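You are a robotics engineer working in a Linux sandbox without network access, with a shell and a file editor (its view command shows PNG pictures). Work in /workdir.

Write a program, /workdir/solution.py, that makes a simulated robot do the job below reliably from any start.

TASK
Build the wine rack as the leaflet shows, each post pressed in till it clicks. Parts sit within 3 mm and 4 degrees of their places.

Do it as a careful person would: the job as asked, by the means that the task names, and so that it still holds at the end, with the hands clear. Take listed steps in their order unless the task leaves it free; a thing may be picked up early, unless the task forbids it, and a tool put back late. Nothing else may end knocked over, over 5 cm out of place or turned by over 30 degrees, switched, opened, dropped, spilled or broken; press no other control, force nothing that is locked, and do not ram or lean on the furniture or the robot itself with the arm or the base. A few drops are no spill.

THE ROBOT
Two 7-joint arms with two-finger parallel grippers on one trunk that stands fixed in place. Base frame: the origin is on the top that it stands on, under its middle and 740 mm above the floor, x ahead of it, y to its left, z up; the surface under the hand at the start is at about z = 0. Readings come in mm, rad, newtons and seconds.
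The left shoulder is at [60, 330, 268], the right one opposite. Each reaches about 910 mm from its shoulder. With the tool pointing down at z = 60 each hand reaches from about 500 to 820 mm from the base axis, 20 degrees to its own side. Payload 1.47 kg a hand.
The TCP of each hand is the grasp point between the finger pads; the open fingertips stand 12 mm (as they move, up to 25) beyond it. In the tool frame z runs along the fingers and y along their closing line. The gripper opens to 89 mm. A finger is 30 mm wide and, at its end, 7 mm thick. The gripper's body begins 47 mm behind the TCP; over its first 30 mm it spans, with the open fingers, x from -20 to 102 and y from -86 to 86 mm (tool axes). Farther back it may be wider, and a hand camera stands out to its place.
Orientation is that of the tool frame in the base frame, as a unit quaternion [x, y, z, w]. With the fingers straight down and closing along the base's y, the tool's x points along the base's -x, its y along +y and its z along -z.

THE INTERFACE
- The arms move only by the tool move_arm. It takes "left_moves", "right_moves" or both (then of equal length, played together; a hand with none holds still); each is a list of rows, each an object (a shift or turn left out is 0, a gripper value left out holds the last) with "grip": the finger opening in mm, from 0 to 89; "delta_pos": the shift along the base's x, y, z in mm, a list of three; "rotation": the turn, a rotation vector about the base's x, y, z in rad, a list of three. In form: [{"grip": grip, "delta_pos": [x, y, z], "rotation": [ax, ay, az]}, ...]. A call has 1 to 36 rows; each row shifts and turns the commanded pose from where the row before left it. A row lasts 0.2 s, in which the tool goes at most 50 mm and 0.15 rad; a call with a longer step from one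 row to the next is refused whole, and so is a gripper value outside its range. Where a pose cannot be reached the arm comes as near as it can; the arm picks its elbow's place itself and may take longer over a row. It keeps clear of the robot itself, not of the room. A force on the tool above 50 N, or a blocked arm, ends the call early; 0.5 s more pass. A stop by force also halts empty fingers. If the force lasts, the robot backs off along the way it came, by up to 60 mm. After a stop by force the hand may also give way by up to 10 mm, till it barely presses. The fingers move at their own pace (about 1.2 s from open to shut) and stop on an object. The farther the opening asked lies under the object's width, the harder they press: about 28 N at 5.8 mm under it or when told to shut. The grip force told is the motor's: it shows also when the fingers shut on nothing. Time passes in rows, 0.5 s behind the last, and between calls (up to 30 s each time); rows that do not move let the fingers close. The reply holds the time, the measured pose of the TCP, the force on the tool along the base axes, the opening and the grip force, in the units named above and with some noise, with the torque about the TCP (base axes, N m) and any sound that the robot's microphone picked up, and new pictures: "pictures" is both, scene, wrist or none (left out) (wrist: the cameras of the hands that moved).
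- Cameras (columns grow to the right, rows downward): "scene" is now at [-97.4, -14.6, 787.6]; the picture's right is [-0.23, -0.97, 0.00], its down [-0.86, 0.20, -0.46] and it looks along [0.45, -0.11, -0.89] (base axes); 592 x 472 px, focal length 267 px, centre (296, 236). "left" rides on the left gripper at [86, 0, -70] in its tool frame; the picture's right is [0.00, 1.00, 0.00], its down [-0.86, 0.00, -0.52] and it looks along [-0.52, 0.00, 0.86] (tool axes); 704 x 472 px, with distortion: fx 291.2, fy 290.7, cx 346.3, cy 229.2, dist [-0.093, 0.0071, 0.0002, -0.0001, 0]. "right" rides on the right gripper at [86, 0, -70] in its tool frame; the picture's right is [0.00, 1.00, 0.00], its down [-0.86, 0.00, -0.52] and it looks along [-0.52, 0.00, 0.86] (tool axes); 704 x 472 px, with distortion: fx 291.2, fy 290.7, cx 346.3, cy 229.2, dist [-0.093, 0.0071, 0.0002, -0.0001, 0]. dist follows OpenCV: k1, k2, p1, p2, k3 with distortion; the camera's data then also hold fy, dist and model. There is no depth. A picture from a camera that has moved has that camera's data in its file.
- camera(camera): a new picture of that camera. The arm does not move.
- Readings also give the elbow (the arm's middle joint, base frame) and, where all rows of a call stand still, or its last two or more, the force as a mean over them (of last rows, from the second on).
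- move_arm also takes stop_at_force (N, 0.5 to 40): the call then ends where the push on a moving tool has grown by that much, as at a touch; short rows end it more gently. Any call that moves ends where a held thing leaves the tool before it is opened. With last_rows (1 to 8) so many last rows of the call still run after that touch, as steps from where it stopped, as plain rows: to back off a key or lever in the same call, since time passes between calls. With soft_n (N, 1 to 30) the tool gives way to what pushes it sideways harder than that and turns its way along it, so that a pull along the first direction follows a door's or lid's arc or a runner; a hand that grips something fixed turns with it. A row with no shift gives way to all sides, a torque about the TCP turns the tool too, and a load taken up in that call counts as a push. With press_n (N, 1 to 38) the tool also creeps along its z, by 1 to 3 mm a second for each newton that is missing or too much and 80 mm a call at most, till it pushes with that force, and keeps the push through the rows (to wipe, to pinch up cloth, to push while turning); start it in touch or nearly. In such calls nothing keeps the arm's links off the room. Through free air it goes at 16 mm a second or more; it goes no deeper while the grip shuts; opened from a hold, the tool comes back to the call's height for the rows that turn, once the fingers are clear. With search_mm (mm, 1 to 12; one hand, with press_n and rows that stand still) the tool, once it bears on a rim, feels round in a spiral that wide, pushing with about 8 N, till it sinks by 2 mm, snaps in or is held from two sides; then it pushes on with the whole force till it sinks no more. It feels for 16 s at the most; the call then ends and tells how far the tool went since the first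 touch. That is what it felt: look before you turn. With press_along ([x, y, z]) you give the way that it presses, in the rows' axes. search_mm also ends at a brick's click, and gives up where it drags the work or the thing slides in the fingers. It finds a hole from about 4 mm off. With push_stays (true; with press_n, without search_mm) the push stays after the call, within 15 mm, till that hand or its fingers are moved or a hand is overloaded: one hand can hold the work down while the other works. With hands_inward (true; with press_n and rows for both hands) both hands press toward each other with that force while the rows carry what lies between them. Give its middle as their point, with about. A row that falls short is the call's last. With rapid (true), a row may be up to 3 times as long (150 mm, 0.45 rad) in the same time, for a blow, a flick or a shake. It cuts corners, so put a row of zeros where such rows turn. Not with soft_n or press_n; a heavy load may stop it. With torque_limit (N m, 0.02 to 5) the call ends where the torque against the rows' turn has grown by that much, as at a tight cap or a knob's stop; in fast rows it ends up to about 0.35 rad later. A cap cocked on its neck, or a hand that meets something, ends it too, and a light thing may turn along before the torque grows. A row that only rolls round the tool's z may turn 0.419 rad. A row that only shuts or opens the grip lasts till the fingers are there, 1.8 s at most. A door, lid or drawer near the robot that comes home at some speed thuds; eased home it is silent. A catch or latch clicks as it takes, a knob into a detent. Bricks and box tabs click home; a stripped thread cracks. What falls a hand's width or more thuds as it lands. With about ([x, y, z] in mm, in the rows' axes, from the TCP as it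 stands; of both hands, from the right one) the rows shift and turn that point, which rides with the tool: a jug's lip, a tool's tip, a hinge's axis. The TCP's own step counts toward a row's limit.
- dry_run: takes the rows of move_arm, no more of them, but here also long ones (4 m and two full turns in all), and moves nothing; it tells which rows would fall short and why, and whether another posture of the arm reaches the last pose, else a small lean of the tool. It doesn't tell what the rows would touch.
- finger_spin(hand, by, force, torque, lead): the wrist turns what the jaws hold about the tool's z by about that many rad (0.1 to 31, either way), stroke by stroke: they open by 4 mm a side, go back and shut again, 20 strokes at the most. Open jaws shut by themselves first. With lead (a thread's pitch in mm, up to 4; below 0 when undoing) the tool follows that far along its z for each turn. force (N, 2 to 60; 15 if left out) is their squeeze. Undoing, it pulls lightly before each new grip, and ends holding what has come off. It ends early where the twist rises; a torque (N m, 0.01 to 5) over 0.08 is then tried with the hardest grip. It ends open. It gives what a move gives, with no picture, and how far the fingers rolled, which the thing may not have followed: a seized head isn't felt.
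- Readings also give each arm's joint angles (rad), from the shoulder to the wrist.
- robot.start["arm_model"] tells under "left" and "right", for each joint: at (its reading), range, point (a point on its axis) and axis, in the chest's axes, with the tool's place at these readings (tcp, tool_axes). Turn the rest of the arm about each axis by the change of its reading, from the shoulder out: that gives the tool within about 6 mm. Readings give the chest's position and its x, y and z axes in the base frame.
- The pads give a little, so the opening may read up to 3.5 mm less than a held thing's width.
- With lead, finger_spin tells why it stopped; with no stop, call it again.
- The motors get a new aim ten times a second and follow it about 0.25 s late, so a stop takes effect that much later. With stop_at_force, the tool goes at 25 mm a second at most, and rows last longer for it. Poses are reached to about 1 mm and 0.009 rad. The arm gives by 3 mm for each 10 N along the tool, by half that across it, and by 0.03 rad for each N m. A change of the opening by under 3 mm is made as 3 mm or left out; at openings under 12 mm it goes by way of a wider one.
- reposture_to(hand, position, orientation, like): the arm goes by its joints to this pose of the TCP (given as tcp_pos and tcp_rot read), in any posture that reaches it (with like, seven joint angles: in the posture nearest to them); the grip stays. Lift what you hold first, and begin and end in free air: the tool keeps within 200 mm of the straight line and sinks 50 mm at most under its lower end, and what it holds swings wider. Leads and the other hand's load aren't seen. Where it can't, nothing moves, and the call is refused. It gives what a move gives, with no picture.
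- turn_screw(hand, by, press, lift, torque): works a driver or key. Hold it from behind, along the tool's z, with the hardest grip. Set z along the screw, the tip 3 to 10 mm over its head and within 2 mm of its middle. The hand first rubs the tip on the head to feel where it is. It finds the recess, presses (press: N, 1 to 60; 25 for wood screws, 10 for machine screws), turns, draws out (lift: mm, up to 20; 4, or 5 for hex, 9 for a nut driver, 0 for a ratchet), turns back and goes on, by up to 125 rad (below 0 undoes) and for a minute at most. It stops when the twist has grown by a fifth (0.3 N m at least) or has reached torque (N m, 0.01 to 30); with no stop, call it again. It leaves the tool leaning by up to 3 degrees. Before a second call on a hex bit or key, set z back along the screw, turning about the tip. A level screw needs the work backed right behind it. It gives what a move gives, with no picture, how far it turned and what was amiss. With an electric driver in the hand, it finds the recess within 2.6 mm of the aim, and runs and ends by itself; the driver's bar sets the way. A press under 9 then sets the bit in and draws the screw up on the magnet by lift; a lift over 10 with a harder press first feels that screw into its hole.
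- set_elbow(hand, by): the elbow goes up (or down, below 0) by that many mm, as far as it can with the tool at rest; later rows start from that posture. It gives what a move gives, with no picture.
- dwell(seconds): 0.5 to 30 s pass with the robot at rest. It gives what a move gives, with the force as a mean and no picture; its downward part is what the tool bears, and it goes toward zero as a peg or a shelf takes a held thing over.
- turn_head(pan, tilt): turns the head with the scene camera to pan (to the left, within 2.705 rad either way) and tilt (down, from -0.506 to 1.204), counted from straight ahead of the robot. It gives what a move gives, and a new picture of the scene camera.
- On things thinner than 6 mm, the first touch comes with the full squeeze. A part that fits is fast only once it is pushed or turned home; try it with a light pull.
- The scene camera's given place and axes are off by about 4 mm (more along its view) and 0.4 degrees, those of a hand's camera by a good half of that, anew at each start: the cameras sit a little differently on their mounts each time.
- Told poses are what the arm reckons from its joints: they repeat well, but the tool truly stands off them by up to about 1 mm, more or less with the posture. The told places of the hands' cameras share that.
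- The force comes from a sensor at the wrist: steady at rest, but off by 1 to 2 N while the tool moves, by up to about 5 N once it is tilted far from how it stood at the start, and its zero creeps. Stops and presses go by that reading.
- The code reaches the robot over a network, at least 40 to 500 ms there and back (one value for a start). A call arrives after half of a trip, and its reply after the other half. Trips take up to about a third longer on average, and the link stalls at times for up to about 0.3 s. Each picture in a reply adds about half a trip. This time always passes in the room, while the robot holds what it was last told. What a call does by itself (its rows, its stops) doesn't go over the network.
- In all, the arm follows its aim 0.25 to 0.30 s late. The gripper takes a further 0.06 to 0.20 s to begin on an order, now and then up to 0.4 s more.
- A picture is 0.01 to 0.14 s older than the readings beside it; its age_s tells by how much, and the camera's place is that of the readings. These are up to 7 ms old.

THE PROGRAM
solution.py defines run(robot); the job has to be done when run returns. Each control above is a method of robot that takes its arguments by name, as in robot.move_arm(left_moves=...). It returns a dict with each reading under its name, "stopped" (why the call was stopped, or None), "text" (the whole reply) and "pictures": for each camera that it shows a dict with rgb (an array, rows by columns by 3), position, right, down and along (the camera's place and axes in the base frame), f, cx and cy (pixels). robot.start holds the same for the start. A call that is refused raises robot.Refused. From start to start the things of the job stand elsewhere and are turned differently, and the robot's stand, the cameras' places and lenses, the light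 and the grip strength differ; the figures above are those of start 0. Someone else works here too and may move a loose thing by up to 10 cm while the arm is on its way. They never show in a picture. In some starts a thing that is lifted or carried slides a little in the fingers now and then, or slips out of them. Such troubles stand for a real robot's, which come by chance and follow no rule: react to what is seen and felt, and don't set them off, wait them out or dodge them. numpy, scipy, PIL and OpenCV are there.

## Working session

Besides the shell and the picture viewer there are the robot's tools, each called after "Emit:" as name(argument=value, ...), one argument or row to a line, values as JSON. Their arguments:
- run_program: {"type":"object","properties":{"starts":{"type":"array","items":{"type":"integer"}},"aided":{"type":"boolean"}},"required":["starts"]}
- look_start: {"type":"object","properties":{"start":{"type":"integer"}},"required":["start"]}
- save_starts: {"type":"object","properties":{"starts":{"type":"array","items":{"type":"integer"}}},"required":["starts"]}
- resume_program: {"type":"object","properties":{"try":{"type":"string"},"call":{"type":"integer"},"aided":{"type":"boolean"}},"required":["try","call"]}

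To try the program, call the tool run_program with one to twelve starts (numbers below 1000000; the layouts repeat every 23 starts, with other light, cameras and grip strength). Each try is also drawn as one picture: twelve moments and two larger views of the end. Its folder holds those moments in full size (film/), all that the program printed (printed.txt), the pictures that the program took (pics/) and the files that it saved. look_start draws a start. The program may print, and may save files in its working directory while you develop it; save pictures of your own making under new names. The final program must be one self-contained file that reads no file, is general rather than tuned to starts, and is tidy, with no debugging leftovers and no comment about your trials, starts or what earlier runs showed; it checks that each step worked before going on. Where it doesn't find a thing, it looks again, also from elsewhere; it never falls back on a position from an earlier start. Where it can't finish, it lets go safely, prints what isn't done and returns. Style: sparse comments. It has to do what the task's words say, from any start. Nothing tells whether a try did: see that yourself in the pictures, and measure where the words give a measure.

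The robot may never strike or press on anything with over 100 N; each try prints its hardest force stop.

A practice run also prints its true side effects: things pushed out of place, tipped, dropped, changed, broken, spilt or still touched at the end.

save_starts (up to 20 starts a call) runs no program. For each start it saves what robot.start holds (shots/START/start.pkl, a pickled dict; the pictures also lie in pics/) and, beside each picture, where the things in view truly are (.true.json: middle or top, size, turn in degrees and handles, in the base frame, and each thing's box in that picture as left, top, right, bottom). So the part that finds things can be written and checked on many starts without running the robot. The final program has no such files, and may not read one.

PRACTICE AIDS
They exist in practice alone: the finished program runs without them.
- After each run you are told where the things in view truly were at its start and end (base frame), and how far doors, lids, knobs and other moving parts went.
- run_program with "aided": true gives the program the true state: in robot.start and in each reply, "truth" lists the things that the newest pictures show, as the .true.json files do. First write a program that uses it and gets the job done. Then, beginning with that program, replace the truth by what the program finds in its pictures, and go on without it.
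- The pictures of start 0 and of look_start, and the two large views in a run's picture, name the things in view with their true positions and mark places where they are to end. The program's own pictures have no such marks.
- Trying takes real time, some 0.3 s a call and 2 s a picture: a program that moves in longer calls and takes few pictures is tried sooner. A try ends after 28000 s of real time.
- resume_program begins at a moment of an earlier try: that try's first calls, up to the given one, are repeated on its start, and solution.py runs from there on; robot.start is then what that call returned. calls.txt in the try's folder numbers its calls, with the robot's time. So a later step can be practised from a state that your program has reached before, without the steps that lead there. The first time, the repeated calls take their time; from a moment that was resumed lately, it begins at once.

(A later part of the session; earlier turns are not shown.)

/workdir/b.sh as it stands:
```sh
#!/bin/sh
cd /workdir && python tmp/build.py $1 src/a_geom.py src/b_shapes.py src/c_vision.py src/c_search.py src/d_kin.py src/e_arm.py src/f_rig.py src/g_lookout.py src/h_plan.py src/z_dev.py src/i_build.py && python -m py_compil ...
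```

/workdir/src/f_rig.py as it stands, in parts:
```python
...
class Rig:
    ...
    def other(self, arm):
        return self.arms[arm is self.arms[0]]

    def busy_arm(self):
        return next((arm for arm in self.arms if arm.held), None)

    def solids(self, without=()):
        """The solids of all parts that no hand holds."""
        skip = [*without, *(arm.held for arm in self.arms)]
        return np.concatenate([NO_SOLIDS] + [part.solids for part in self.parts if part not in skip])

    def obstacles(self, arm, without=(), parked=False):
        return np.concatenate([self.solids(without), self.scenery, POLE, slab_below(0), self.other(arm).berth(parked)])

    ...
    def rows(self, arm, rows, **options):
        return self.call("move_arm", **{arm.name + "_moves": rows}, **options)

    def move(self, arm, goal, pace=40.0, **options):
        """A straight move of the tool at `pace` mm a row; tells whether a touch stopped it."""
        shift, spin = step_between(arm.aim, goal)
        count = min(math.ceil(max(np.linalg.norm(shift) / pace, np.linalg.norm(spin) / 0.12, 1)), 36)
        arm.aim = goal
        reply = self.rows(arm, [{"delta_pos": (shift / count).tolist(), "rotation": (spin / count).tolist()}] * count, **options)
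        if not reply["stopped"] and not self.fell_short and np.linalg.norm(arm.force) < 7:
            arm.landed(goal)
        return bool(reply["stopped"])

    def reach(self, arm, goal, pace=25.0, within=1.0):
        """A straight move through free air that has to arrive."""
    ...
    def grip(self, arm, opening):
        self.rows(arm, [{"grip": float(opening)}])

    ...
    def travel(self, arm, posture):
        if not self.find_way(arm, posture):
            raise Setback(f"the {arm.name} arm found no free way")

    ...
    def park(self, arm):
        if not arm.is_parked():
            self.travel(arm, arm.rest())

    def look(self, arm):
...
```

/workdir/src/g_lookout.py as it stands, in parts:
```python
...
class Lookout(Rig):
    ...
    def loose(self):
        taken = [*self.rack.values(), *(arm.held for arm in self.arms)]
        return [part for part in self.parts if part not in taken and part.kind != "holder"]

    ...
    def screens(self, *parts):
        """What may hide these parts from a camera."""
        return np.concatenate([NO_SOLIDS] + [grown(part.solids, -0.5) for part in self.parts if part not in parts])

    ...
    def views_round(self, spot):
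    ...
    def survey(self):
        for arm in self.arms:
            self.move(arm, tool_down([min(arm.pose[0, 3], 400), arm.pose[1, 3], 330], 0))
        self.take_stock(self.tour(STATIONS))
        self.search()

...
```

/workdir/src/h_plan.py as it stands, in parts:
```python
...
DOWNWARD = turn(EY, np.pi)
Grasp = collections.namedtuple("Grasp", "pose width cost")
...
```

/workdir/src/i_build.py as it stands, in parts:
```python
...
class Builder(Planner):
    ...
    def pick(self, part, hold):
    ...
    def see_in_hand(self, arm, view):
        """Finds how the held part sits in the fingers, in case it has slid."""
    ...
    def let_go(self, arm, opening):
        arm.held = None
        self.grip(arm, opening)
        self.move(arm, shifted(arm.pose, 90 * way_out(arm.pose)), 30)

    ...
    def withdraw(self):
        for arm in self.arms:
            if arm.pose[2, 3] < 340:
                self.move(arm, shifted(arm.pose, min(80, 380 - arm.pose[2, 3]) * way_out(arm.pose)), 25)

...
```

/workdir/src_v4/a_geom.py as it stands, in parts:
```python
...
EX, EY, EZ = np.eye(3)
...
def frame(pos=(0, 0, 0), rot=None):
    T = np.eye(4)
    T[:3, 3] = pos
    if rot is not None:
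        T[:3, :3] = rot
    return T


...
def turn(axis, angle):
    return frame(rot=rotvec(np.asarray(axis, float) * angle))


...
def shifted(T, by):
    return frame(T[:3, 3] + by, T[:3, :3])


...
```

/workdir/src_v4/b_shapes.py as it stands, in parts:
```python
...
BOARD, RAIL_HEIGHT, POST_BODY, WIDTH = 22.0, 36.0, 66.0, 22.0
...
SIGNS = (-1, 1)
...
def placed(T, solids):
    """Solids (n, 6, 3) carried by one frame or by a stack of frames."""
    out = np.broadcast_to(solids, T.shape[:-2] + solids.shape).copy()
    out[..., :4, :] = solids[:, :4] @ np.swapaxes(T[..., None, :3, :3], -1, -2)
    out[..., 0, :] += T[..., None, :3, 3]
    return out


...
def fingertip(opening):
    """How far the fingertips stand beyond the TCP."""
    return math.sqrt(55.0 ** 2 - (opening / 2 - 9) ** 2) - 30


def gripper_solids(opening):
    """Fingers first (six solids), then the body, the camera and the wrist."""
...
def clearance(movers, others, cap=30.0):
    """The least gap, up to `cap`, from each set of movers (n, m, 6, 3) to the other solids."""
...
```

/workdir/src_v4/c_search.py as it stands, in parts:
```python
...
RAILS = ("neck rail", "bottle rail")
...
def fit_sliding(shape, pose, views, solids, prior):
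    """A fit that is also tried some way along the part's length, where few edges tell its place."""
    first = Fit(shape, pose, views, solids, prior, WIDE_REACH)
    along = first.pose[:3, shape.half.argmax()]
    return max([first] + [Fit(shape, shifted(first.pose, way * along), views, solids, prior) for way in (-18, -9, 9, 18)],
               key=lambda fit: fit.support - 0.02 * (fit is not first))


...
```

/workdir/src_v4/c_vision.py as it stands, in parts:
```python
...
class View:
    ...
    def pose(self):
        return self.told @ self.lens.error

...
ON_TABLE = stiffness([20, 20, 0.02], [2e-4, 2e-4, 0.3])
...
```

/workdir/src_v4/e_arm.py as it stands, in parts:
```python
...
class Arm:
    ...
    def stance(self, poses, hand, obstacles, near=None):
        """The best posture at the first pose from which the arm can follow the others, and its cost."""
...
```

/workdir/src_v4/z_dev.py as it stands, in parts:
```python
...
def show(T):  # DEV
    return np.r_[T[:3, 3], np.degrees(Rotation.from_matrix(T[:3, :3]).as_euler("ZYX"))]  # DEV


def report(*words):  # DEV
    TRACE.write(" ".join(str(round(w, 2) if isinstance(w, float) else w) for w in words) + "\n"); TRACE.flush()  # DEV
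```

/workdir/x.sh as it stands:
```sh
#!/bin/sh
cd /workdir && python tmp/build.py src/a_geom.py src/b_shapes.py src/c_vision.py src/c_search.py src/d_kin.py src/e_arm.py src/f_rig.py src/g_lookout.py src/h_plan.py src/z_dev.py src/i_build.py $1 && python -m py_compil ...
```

```bash
cd /workdir/tmp && awk '/#361 /{f=1} f' ../runs/024_start119/trace.txt | cut -c1-210 | head -48; for s in 111 114 116 122; do echo == $s; tac ../runs/024_start$s/trace.txt | grep -m2 identify | cut -c1-130; done
```

```text
   #361 t=604/741 left 4 rows [-2.3  7.1 89.6]   -> [413.2, 251.6, 144.9] F[0.2, 0.0, -0.8] w21.6 
    in hand [-1.05  0.34 -0.08  0.03 -0.    0.  ] 0.56 [-0.85  0.38 -0.73  0.04  0.95 -0.  ] 0.6 89.0
   #363 t=607/746 left rep dq 0.01  -> [412.6, 251.3, 405.9] F[0.2, 0.2, -0.9] w21.6 
   REFUSED [ 229.48  194.33  322.14 -163.21   90.    116.97] [ 0.72  0.1   0.62  2.2  -0.61  2.36 -0.4 ] [-0.64  0.65  0.92  1.2   0.39  2.46 -2.29] it found no way there; nothing moved
   REFUSED [ 229.48  194.33  322.14 -163.21   90.    116.97] [ 0.72  0.1   0.62  2.2  -0.61  2.36 -0.4 ] [-0.64  0.65  0.92  1.2   0.39  2.46 -2.29] it found no way there; nothing moved
   #364 t=610/750 left rep dq 0.00  -> [230.9, 134.6, 335.4] F[0.4, 0.0, -0.8] w21.6 
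   #365 t=612/752 left rep dq 0.08  -> [229.4, 194.4, 322.4] F[0.0, 0.0, -0.7] w21.6 
   #366 t=613/753 left 3 rows [  0.4  -0.  -51.1]   -> [229.3, 194.2, 270.6] F[0.3, -0.2, -0.5] w21.6 
    in hand [-0.96  0.3  -0.11  0.04 -0.01  0.  ] 0.65 [-0.7   0.26 -0.66  0.09  0.36 -0.01] 0.68 89.0
    rack [3.34 2.98 7.37] -4.03 0.24 92.0
SETBACK the rack is not where it was
   #368 t=616/757 left 4 rows [-0.5 -0.1 79.6]   -> [228.9, 194.3, 350.8] F[-0.2, 0.1, -1.0] w21.6 
   #369 t=618/759 left rep dq 0.05  -> [350.9, 332.6, 306.6] F[0.0, -0.2, -0.7] w21.6 
   #370 t=620/761 left rep dq 0.03  -> [356.9, 649.2, 351.3] F[-0.2, 0.6, -0.9] w21.6 
   #371 t=623/763 right 1 rows [0 0 0] 89.0  -> [356.9, -649.2, 351.5] F[0.9, -0.6, -0.1] w88.4 
   #372 t=624/765 right rep dq 0.04  -> [532.2, -247.3, 397.4] F[0.7, -0.2, 0.1] w88.4 
   #373 t=627/767 right rep dq 0.07  -> [294.7, 145.9, 391.6] F[0.1, -0.5, 0.0] w88.4 
   #375 t=631/771 right rep dq 0.06  -> [321.2, 119.6, 389.2] F[0.2, -0.5, -0.1] w88.4 
   #376 t=634/774 right rep dq 0.11  -> [347.2, 92.1, 391.5] F[0.0, -0.6, 0.2] w88.4 
   #378 t=637/776 right rep dq 0.02  -> [368.8, 114.6, 391.3] F[0.1, -0.3, -0.1] w88.4 
   #380 t=640/780 right rep dq 0.01  -> [346.7, 168.8, 391.9] F[0.6, -0.7, -0.4] w88.4 
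    rack [-0.52 -0.13 -0.56] 0.07 0.62 3936.0
STEP 12 post call 381
   #382 t=645/794 right rep dq 0.05  -> [555.4, -261.2, 405.8] F[0.2, -0.7, 0.2] w88.4 
   #383 t=647/796 right rep dq 0.02  -> [355.3, -649.9, 351.2] F[1.0, -0.4, 0.3] w88.4 
   #384 t=649/798 left rep dq 0.30  -> [228.3, 193.7, 401.0] F[0.1, 0.6, -1.1] w21.6 
   #385 t=651/800 left rep dq 0.01  -> [228.6, 194.3, 321.2] F[0.0, 0.3, -0.9] w21.6 
   #386 t=652/801 left 3 rows [  0.4  -0.  -50.8]   -> [228.8, 193.8, 270.7] F[0.2, 0.1, -1.1] w21.6 
    in hand [-0.98  0.28 -0.1  -0.01 -0.01 -0.  ] 0.65 [-0.74  0.29 -0.64 -0.03  0.37 -0.  ] 0.68 89.0
    rack [-0.85 -1.87  0.01] 0.74 0.22 120.0
SETBACK the rack is not where it was
   #388 t=655/807 left 4 rows [-0.3 -0.3 80.1]   -> [228.8, 193.6, 351.6] F[0.0, 0.1, -1.2] w21.6 
   #389 t=657/808 left rep dq 0.29  -> [351.4, 333.7, 304.7] F[0.1, -0.2, -0.9] w21.6 
   #390 t=660/811 left rep dq 0.03  -> [357.9, 648.1, 351.8] F[0.2, 0.3, -1.0] w21.6 
   #391 t=661/811 right 1 rows [0 0 0] 89.0  -> [357.0, -648.9, 351.1] F[0.8, -0.8, -0.4] w88.4 
   #392 t=664/814 right rep dq 0.07  -> [531.6, -251.0, 399.7] F[0.7, -0.7, 0.0] w88.4 
   #393 t=666/816 right rep dq 0.01  -> [293.5, 145.6, 391.3] F[0.6, -0.6, 0.3] w88.4 
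   #395 t=671/821 right rep dq 0.01  -> [320.1, 119.7, 390.0] F[0.2, -0.4, 0.1] w88.4 
   #396 t=674/824 right rep dq 0.04  -> [347.1, 92.6, 392.0] F[0.0, -0.8, 0.1] w88.4 
   #398 t=676/827 right rep dq 0.04  -> [368.9, 114.2, 391.4] F[0.2, -0.7, -0.2] w88.4 
   #400 t=680/830 right rep dq 0.04  -> [346.6, 169.0, 391.5] F[0.6, -0.7, -0.2] w88.4 
    rack [0.   0.19 0.32] -0.01 0.62 3915.0
STEP 12 post call 401
   #402 t=684/839 right rep dq 0.10  -> [555.2, -261.1, 406.2] F[0.0, -0.6, 0.3] w88.4 
   #403 t=686/841 right rep dq 0.02  -> [356.2, -649.4, 351.4] F[0.7, -0.7, -0.3] w88.4 
   #404 t=688/844 left rep dq 0.29  -> [228.8, 193.2, 401.9] F[0.2, 0.2, -1.3] w21.6 
   #405 t=691/845 left rep dq 0.01  -> [229.1, 194.0, 322.7] F[-0.1, 0.2, -1.1] w21.6 
   #406 t=692/846 left 3 rows [  0.2   0.2 -51.2]   -> [229.1, 194.6, 270.6] F[0.2, 0.2, -0.7] w21.6 
== 111
   identify bottle rail [332.75  31.67  38.02 173.15   0.6   -6.49] [336.05  29.73  33.34 172.68  -0.62 -95.26] [0.21 0.32 0.48 0.
   identify post [450.03 -27.56  35.68 160.72  88.5   59.57] [452.07 -28.28  48.92 104.61  -0.17  -0.11] [0.71 0.76 0.67] [0.68 0.
== 114
   identify neck rail [313.82 -46.03  19.83  43.66   1.18  -2.93] [310.7  -45.08  11.    44.82  -0.   -90.  ] [0.3  0.36 0.74 0.65
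   identify neck rail [308.81  46.89  48.37  40.4    4.05   0.89] [308.44  46.87  39.79  41.27  -0.16   0.32] [0.24 0.26 0.32 0.34
== 116
   identify neck rail [243.8  103.15  54.59  95.36  -0.02  -0.33] [245.2  103.07  40.65  95.6    0.23  -0.52] [0.29 0.32 0.25 0.29
   identify bottle rail [ 271.32 -169.43   20.08  176.67    5.75   -0.23] [ 271.18 -168.12   18.    177.06    0.     -0.  ] [0.93 
== 122
   identify neck rail [ 231.57 -113.36   44.37   65.73   -2.76    0.17] [ 232.23 -115.37   40.59   66.82    0.17   -0.79] [0.36 0.
   identify post [129.27 142.69  12.08   2.6   12.27   4.52] [131.06 143.01  11.    -3.77 -90.     2.04] [0.8  0.77 0.81 0.77] [0.
```

```bash
cd /workdir && cat > tmp/x_end.py <<'E'
from i_build import *  # DEV


def end_grasp(along, pitch, short=6):
    angle = math.radians(pitch)
    centre = RAIL_HEIGHT / 2 - short - 25 * math.cos(angle) - 15 * abs(math.sin(angle))
    return Grasp(frame([along, 0, 0]) @ frame(-centre * EZ) @ turn(EY, angle) @ DOWNWARD, WIDTH, 0)


def run(robot):
    B = Builder(robot)
    B.survey()
    for along, pitch in ((108, 30), (112, 60), (90, 0)):
        rails = [p for p in B.loose() if p.kind in RAILS]
        opts = [(h.cost + 10 * B.grudges[p], p, h) for p in rails for a in B.arms for h in [B.hold(a, p.kind, p.pose, end_grasp(along, pitch), [p])] if h]
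        if not opts:
            continue
        _, part, hold = min(opts, key=lambda o: o[0])
        B.grudges[part] += 1
        report("END", along, pitch, part.kind)
        try:
            B.pick(part, hold)
            arm = hold.arm
            B.move(arm, shifted(arm.pose, 80 * EZ), 40)
            B.move(arm, shifted(arm.pose, -80 * EZ), 40)
            B.see_in_hand(arm, B.look(arm))
            report("   part", show(part.pose), robot.dwell(seconds=1)["text"].replace("\n", " ")[:0])
            B.move(arm, shifted(hold.tool, -5 * EZ), 5, stop_at_force=5)
            B.let_go(arm, hold.opening)
        except Setback as e:
            report("SETBACK", e)
            B.withdraw()
            if B.busy_arm():
                return
    for pitch, force in ((0, 5), (0.9, 5)):
        opts = []
        for p in [p for p in B.loose() if p.kind in RAILS and not B.grudges[p]]:
            for s in SIGNS:
                g = Grasp(turn(EZ, (s < 0) * np.pi) @ turn(EY, pitch) @ DOWNWARD @ frame(-fingertip(0) * EZ), 0, 0)
                tool = p.pose @ frame([s * 95, 0, 18 + 15 * math.sin(pitch)]) @ g.pose
                if clearance(placed(p.pose @ frame([s * 60, 0, 1]), p.shape.solids)[None], B.solids([p]))[0] < 5:
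                    continue
                for a in B.arms:
                    q, c = a.stance([shifted(tool, 80 * EZ), tool, shifted(tool, s * 60 * p.pose[:3, 0])], gripper_solids(0), B.obstacles(a, [p], True))
                    if q is not None and clearance(placed(tool, gripper_solids(0))[None], B.obstacles(a, [p], True))[0] > 5:
                        opts.append((c, p, a, q, tool, s))
        if not opts:
            continue
        _, part, arm, q, tool, s = min(opts, key=lambda o: o[0])
        B.grudges[part] += 1
        B.park(B.other(arm))
        B.grip(arm, 0)
        B.travel(arm, q)
        B.reach(arm, shifted(tool, 15 * EZ))
        B.move(arm, shifted(tool, -10 * EZ), 3, stop_at_force=3)
        before = part.pose
        B.rows(arm, [{"delta_pos": (s * 5 * part.pose[:3, 0]).tolist()}] * 12, press_n=force, press_along=[0, 0, -1])
        B.move(arm, shifted(arm.pose, 100 * EZ), 30)
        B.grip(arm, 89)
        views = B.views_round(part.position)
        fit = max((fit_sliding(part.shape, before @ frame([s * d, 0, 0]), views, B.screens(part), ON_TABLE) for d in (0, 30, 60)), key=lambda f: f.support)
        part.pose = fit.pose
        report("DRAG", pitch, s, show(inverse(before) @ fit.pose), fit.support)
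    print("done")
E
./x.sh tmp/x_end.py
```

```text
(no output)
```

Emit:
run_program(
  starts=[111,114,116,123],
)

```text
start 111: the program ran to its end; ended at 258 s after 106 calls; force stops 0; side effects: none; picture: runs/025_start111/film.png
truly, at the start (base frame, mm): wine rack base middle [309.0, 63.0, 18.0], turned 174.0 degrees; neck rail middle [511.0, 229.0, 18.0], turned -1.0 degrees; bottle rail middle [301.0, -96.0, 18.0], turned 12.0 degrees; neck rail middle [194.0, 231.0, 18.0], turned -2.0 degrees; bottle rail middle [199.0, -195.0, 18.0], turned 0.0 degrees; neck rail middle [400.0, 338.0, 18.0], turned 21.0 degrees; bottle rail middle [295.0, -242.0, 18.0], turned 0.0 degrees; top bar middle [293.0, 495.0, 20.0], turned -90.0 degrees; top bar middle [280.0, -458.0, 18.0], turned 147.0 degrees; rack post middle [195.0, 435.0, 51.0], turned -90.0 degrees; rack post middle [260.0, 435.0, 51.0], turned -90.0 degrees; rack post middle [195.0, -315.0, 51.0], turned -90.0 degrees; rack post middle [260.0, -315.0, 51.0], turned -90.0 degrees; rack post middle [325.0, 435.0, 51.0], turned -90.0 degrees; rack post middle [390.0, 435.0, 51.0], turned -90.0 degrees; rack post middle [325.0, -315.0, 51.0], turned -90.0 degrees
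truly, at the end (base frame, mm): wine rack base middle [309.0, 63.0, 18.0], turned 174.0 degrees; neck rail middle [511.0, 229.0, 18.0], turned -1.0 degrees; bottle rail middle [301.0, -96.0, 18.0], turned 12.0 degrees; neck rail middle [195.0, 231.0, 18.0], turned -2.0 degrees; bottle rail middle [259.0, -195.0, 18.0], turned 0.0 degrees; neck rail middle [400.0, 338.0, 18.0], turned 21.0 degrees; bottle rail middle [295.0, -242.0, 18.0], turned 0.0 degrees; top bar middle [293.0, 495.0, 20.0], turned -90.0 degrees; top bar middle [280.0, -458.0, 18.0], turned 147.0 degrees; rack post middle [195.0, 435.0, 51.0], turned -90.0 degrees; rack post middle [260.0, 435.0, 51.0], turned -90.0 degrees; rack post middle [195.0, -315.0, 51.0], turned -90.0 degrees; rack post middle [260.0, -315.0, 51.0], turned -90.0 degrees; rack post middle [325.0, 435.0, 51.0], turned -90.0 degrees; rack post middle [390.0, 435.0, 51.0], turned -90.0 degrees; rack post middle [325.0, -315.0, 51.0], turned -90.0 degrees
done

start 114: the program ran to its end; ended at 246 s after 138 calls; force stops 0; side effects: none; picture: runs/025_start114/film.png
truly, at the start (base frame, mm): wine rack base middle [246.0, 50.0, 18.0], turned -139.0 degrees; neck rail middle [178.0, 351.0, 18.0], turned -94.0 degrees; bottle rail middle [444.0, 52.0, 18.0], turned 86.0 degrees; neck rail middle [467.0, 256.0, 18.0], turned 0.0 degrees; bottle rail middle [351.0, -150.0, 18.0], turned -1.0 degrees; neck rail middle [560.0, 491.0, 18.0], turned -113.0 degrees; bottle rail middle [317.0, -214.0, 18.0], turned -1.0 degrees; top bar middle [227.0, 633.0, 16.0], turned 112.0 degrees; top bar middle [493.0, -319.0, 16.0], turned -9.0 degrees; rack post middle [245.0, 485.0, 51.0], turned -90.0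 degrees; rack post middle [310.0, 485.0, 51.0], turned -90.0 degrees; rack post middle [245.0, -265.0, 51.0], turned -90.0 degrees; rack post middle [310.0, -265.0, 51.0], turned -90.0 degrees; rack post middle [375.0, 485.0, 51.0], turned -90.0 degrees; rack post middle [440.0, 485.0, 51.0], turned -90.0 degrees; rack post middle [375.0, -265.0, 51.0], turned -90.0 degrees
truly, at the end (base frame, mm): wine rack base middle [246.0, 50.0, 18.0], turned -139.0 degrees; neck rail middle [166.0, 256.0, 18.0], turned -96.0 degrees; bottle rail middle [443.0, 52.0, 18.0], turned 87.0 degrees; neck rail middle [409.0, 255.0, 18.0], turned 0.0 degrees; bottle rail middle [351.0, -151.0, 18.0], turned -1.0 degrees; neck rail middle [559.0, 491.0, 18.0], turned -112.0 degrees; bottle rail middle [317.0, -214.0, 18.0], turned -1.0 degrees; top bar middle [227.0, 633.0, 16.0], turned 112.0 degrees; top bar middle [493.0, -319.0, 16.0], turned -9.0 degrees; rack post middle [245.0, 485.0, 51.0], turned -90.0 degrees; rack post middle [310.0, 485.0, 51.0], turned -90.0 degrees; rack post middle [245.0, -265.0, 51.0], turned -90.0 degrees; rack post middle [310.0, -265.0, 51.0], turned -90.0 degrees; rack post middle [375.0, 485.0, 51.0], turned -90.0 degrees; rack post middle [440.0, 485.0, 51.0], turned -90.0 degrees; rack post middle [375.0, -265.0, 51.0], turned -90.0 degrees
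done

start 116: the program ran to its end; ended at 212 s after 117 calls; force stops 0; side effects: none; picture: runs/025_start116/film.png
truly, at the start (base frame, mm): wine rack base middle [234.0, 81.0, 18.0], turned 93.0 degrees; neck rail middle [414.0, 74.0, 18.0], turned -115.0 degrees; bottle rail middle [242.0, -114.0, 18.0], turned 179.0 degrees; neck rail middle [356.0, 272.0, 18.0], turned -8.0 degrees; bottle rail middle [273.0, -181.0, 18.0], turned -1.0 degrees; neck rail middle [302.0, 379.0, 18.0], turned 3.0 degrees; bottle rail middle [329.0, -254.0, 18.0], turned 5.0 degrees; top bar middle [261.0, 521.0, 19.0], turned -58.0 degrees; top bar middle [370.0, -478.0, 16.0], turned 52.0 degrees; rack post middle [245.0, 435.0, 51.0], turned -90.0 degrees; rack post middle [310.0, 435.0, 51.0], turned -90.0 degrees; rack post middle [245.0, -315.0, 51.0], turned -90.0 degrees; rack post middle [310.0, -315.0, 51.0], turned -90.0 degrees; rack post middle [375.0, 435.0, 51.0], turned -90.0 degrees; rack post middle [440.0, 435.0, 51.0], turned -90.0 degrees; rack post middle [375.0, -315.0, 51.0], turned -90.0 degrees
truly, at the end (base frame, mm): wine rack base middle [234.0, 81.0, 18.0], turned 93.0 degrees; neck rail middle [415.0, 71.0, 18.0], turned -116.0 degrees; bottle rail middle [242.0, -114.0, 18.0], turned 179.0 degrees; neck rail middle [380.0, 217.0, 25.0], turned -1.0 degrees; bottle rail middle [331.0, -184.0, 18.0], turned -1.0 degrees; neck rail middle [302.0, 379.0, 18.0], turned 3.0 degrees; bottle rail middle [329.0, -254.0, 18.0], turned 5.0 degrees; top bar middle [261.0, 521.0, 19.0], turned -58.0 degrees; top bar middle [370.0, -478.0, 16.0], turned 52.0 degrees; rack post middle [245.0, 435.0, 51.0], turned -90.0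 degrees; rack post middle [310.0, 435.0, 51.0], turned -90.0 degrees; rack post middle [245.0, -315.0, 51.0], turned -90.0 degrees; rack post middle [310.0, -315.0, 51.0], turned -90.0 degrees; rack post middle [375.0, 435.0, 51.0], turned -90.0 degrees; rack post middle [440.0, 435.0, 51.0], turned -90.0 degrees; rack post middle [375.0, -315.0, 51.0], turned -90.0 degrees
done

start 123: the program ran to its end; ended at 251 s after 130 calls; force stops 0; side effects: none; picture: runs/025_start123/film.png
truly, at the start (base frame, mm): wine rack base middle [296.0, 175.0, 18.0], turned 175.0 degrees; neck rail middle [317.0, 336.0, 18.0], turned 11.0 degrees; bottle rail middle [351.0, -12.0, 18.0], turned 15.0 degrees; neck rail middle [245.0, 411.0, 18.0], turned -7.0 degrees; bottle rail middle [120.0, -83.0, 18.0], turned 73.0 degrees; neck rail middle [297.0, 472.0, 18.0], turned -1.0 degrees; bottle rail middle [354.0, -116.0, 18.0], turned 11.0 degrees; top bar middle [343.0, 595.0, 20.0], turned -90.0 degrees; top bar middle [323.0, -341.0, 16.0], turned 104.0 degrees; rack post middle [245.0, 535.0, 51.0], turned -90.0 degrees; rack post middle [310.0, 535.0, 51.0], turned -90.0 degrees; rack post middle [245.0, -215.0, 51.0], turned -90.0 degrees; rack post middle [310.0, -215.0, 51.0], turned -90.0 degrees; rack post middle [375.0, 535.0, 51.0], turned -90.0 degrees; rack post middle [440.0, 535.0, 51.0], turned -90.0 degrees; rack post middle [375.0, -215.0, 51.0], turned -90.0 degrees
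truly, at the end (base frame, mm): wine rack base middle [296.0, 175.0, 18.0], turned 175.0 degrees; neck rail middle [317.0, 337.0, 18.0], turned 11.0 degrees; bottle rail middle [352.0, -12.0, 18.0], turned 15.0 degrees; neck rail middle [341.0, 397.0, 18.0], turned -7.0 degrees; bottle rail middle [120.0, -83.0, 18.0], turned 73.0 degrees; neck rail middle [297.0, 472.0, 18.0], turned -1.0 degrees; bottle rail middle [406.0, -104.0, 18.0], turned 11.0 degrees; top bar middle [343.0, 595.0, 20.0], turned -90.0 degrees; top bar middle [323.0, -341.0, 16.0], turned 104.0 degrees; rack post middle [245.0, 535.0, 51.0], turned -90.0 degrees; rack post middle [310.0, 535.0, 51.0], turned -90.0 degrees; rack post middle [245.0, -215.0, 51.0], turned -90.0 degrees; rack post middle [310.0, -215.0, 51.0], turned -90.0 degrees; rack post middle [375.0, 535.0, 51.0], turned -90.0 degrees; rack post middle [440.0, 535.0, 51.0], turned -90.0 degrees; rack post middle [375.0, -215.0, 51.0], turned -90.0 degrees
done
```

```bash
cd /workdir && ./b.sh >/dev/null; for s in 111 114 116 123; do echo == $s; awk '/^END/{f=1} f' runs/025_start$s/trace.txt | grep -E "^END|in hand|DRAG|SETBACK|press_n|   part" | cut -c1-170; done; awk '/^END/{f=1} f' runs/025_start114/trace.txt | grep -B3 -A1 press_n | cut -c1-200 | tail -6
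```

```text
== 111
END 108 30 neck rail
    in hand [ 0.09  1.69  0.15 -0.16  0.05  0.08] 0.9 [ 0.03  1.74  0.28 -0.06  0.07  0.33] 0.91 98.0
    in hand [ 0.04  1.61  0.13 -0.14  0.05  0.08] 0.91 [-0.01  1.65  0.23 -0.04  0.09  0.32] 0.92 99.0
   part [193.56 234.34 128.5   -1.72  -0.07  -0.03] 
END 112 60 neck rail
SETBACK the fingers met something at the neck rail
END 90 0 bottle rail
SETBACK the right arm found no free way
   #88 t=226/243 left 12 rows [60.  -0.3 -0. ]  {'press_n': 5, 'press_along': [0, 0, -1]} -> [354.4, -195.5, 60.0] F[-0.3, 0.7, 4.7] w0.0 
DRAG 0 1 [60.37 -1.4   0.01  0.04 -0.    0.  ] 0.83
== 114
END 108 30 bottle rail
    in hand [ 0.16  0.83 -0.13 -0.17 -0.04  0.07] 0.86 [ 0.31  0.92 -0.34 -0.14 -0.18  0.22] 0.88 99.0
    in hand [ 0.13  0.89 -0.1  -0.16 -0.04  0.06] 0.86 [ 0.28  1.   -0.29 -0.14 -0.19  0.24] 0.88 102.0
   part [442.82  53.04 127.53  86.59  -0.45   0.25] 
END 112 60 neck rail
    in hand [-0.1   0.77 -0.11  0.04 -0.07  0.  ] 0.84 [ 0.39  0.77 -0.69  0.1  -0.25  0.03] 0.85 179.0
    in hand [-0.1   0.76 -0.11  0.05 -0.07 -0.01] 0.84 [ 0.41  0.77 -0.75  0.11 -0.26  0.03] 0.85 179.0
   part [ 559.55  490.42  128.21 -112.39   -0.14    0.08] 
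END 90 0 bottle rail
    in hand [-0.22  0.79 -0.27 -0.04 -0.08  0.01] 0.96 [-0.12  0.81 -0.38 -0.04  0.09  0.07] 0.97 85.0
    in hand [-0.2   0.78 -0.26 -0.04 -0.08  0.01] 0.96 [-0.11  0.8  -0.37 -0.04  0.1   0.06] 0.97 85.0
   part [ 350.19 -151.38  127.89  178.78   -0.31   -0.12] 
   #97 t=178/213 left 12 rows [-60.    0.5  -0. ]  {'press_n': 5, 'press_along': [0, 0, -1]} -> [314.0, 255.9, 60.2] F[2.0, 1.0, 3.5] w0.0 
DRAG 0 -1 [-57.84  -0.64   0.01  -0.04  -0.    -0.  ] 0.89
   #119 t=219/247 right 12 rows [ -4.4 -59.8   0. ]  {'press_n': 5, 'press_along': [0, 0, -1]} -> [164.4, 177.0, 58.7] F[1.3, 1.6, 4.6] w0.0 
DRAG 0.9 -1 [-84.28   4.81   0.    -2.32   0.     0.  ] 0.5
== 116
END 108 30 neck rail
    in hand [-0.09  1.21  0.24 -0.17  0.08  0.07] 0.87 [-0.17  1.24  0.46 -0.08  0.05  0.27] 0.89 101.0
    in hand [-0.03  1.26  0.26 -0.15  0.09  0.07] 0.86 [-0.13  1.29  0.55 -0.07  0.05  0.28] 0.88 101.0
   part [411.61  74.63 128.67  64.93   0.11  -0.17] 
END 112 60 neck rail
    in hand [ 0.11  1.18 -0.02 -0.04 -0.11  0.1 ] 0.9 [ 0.15  1.19  0.02  0.16 -0.13  0.22] 0.9 187.0
SETBACK the neck rail slipped out of the left hand
END 90 0 bottle rail
    in hand [ 0.02  0.71 -0.19 -0.04 -0.05  0.01] 0.95 [ 0.13  0.72 -0.31 -0.04  0.18  0.08] 0.96 87.0
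    in hand [ 0.09  0.67 -0.11 -0.04 -0.02  0.01] 0.95 [ 0.19  0.68 -0.22 -0.04  0.16  0.08] 0.96 87.0
   part [ 242.17 -112.66  129.27   -0.76   -0.02    0.33] 
   #100 t=186/222 left 12 rows [60.  -0.8 -0. ]  {'press_n': 5, 'press_along': [0, 0, -1]} -> [428.2, -185.5, 59.6] F[-1.1, 0.3, 4.6] w0.0 
DRAG 0 1 [57.99 -2.33 -0.   -0.11 -0.    0.  ] 0.91
== 123
END 108 30 neck rail
    in hand [-0.02  0.49 -0.18  0.05 -0.05 -0.01] 0.9 [-0.    0.46 -0.35  0.1   0.09  0.  ] 0.92 90.0
    in hand [-0.04  0.49 -0.2   0.05 -0.06 -0.01] 0.91 [-0.02  0.46 -0.36  0.1   0.07  0.01] 0.92 90.0
   part [316.2  336.25 128.23  10.81  -0.29  -0.22] 
END 112 60 bottle rail
SETBACK the fingers met something at the bottle rail
END 90 0 bottle rail
    in hand [-0.05  0.5  -0.12 -0.05 -0.03  0.02] 0.96 [-0.01  0.51 -0.17 -0.05  0.1   0.1 ] 0.97 86.0
    in hand [-0.09  0.52 -0.12 -0.06 -0.02  0.02] 0.96 [-0.04  0.54 -0.17 -0.07  0.11  0.1 ] 0.97 86.0
   part [351.6  -10.55 128.36  15.12   0.2   -0.01] 
   #93 t=183/206 left 12 rows [58.8 11.8  0. ]  {'press_n': 5, 'press_along': [0, 0, -1]} -> [505.7, -85.8, 60.1] F[-2.6, -0.4, 5.0] w0.0 
DRAG 0 1 [54.09  1.15 -0.   -0.67 -0.   -0.  ] 0.91
   #116 t=232/244 left 12 rows [59.6 -7.1  0. ]  {'press_n': 5, 'press_along': [0, 0, -1]} -> [418.0, 391.1, 60.0] F[-2.6, 0.1, 5.8] w0.0 
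DRAG 0.9 -1 [-86.33   3.27  -0.    -0.35  -0.    -0.  ] 0.54
--
   #116 t=212/241 right rep dq 0.01  -> [169.6, 236.8, 143.5] F[1.0, 0.5, 1.4] w0.0 
   #117 t=214/242 right 3 rows [ -0.2   0.1 -65.2]   -> [169.4, 237.2, 78.1] F[0.8, 0.0, 1.5] w0.0 
   #118 t=216/244 right 9 rows [ -0.1  -0.  -25.1]  {'stop_at_force': 3} -> [168.8, 237.2, 62.7] F[1.2, 0.3, 1.7] w0.0 ["stopped in row 8 (right hand): the force on the tool changed by as much as was 
   #119 t=219/247 right 12 rows [ -4.4 -59.8   0. ]  {'press_n': 5, 'press_along': [0, 0, -1]} -> [164.4, 177.0, 58.7] F[1.3, 1.6, 4.6] w0.0 
   #120 t=220/249 right 4 rows [  0.   0. 100.]   -> [163.5, 176.7, 158.6] F[0.9, 0.0, 0.9] w0.0 
```

```bash
cd /workdir; ls; wc -l src/*; cat b.sh
```

```text
__pycache__
b.sh
pics
runs
shots
solution.py
src
src_v1
src_v2
src_v3
src_v4
start0
tmp
x.sh
    73 src/a_geom.py
   273 src/b_shapes.py
   180 src/c_search.py
   327 src/c_vision.py
   109 src/d_kin.py
   215 src/e_arm.py
   150 src/f_rig.py
   219 src/g_lookout.py
   192 src/h_plan.py
   404 src/i_build.py
    29 src/z_dev.py
  2171 total
#!/bin/sh
cd /workdir && python tmp/build.py $1 src/a_geom.py src/b_shapes.py src/c_vision.py src/c_search.py src/d_kin.py src/e_arm.py src/f_rig.py src/g_lookout.py src/h_plan.py src/z_dev.py src/i_build.py && python -m py_compile solution.py && wc -l solution.py
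```

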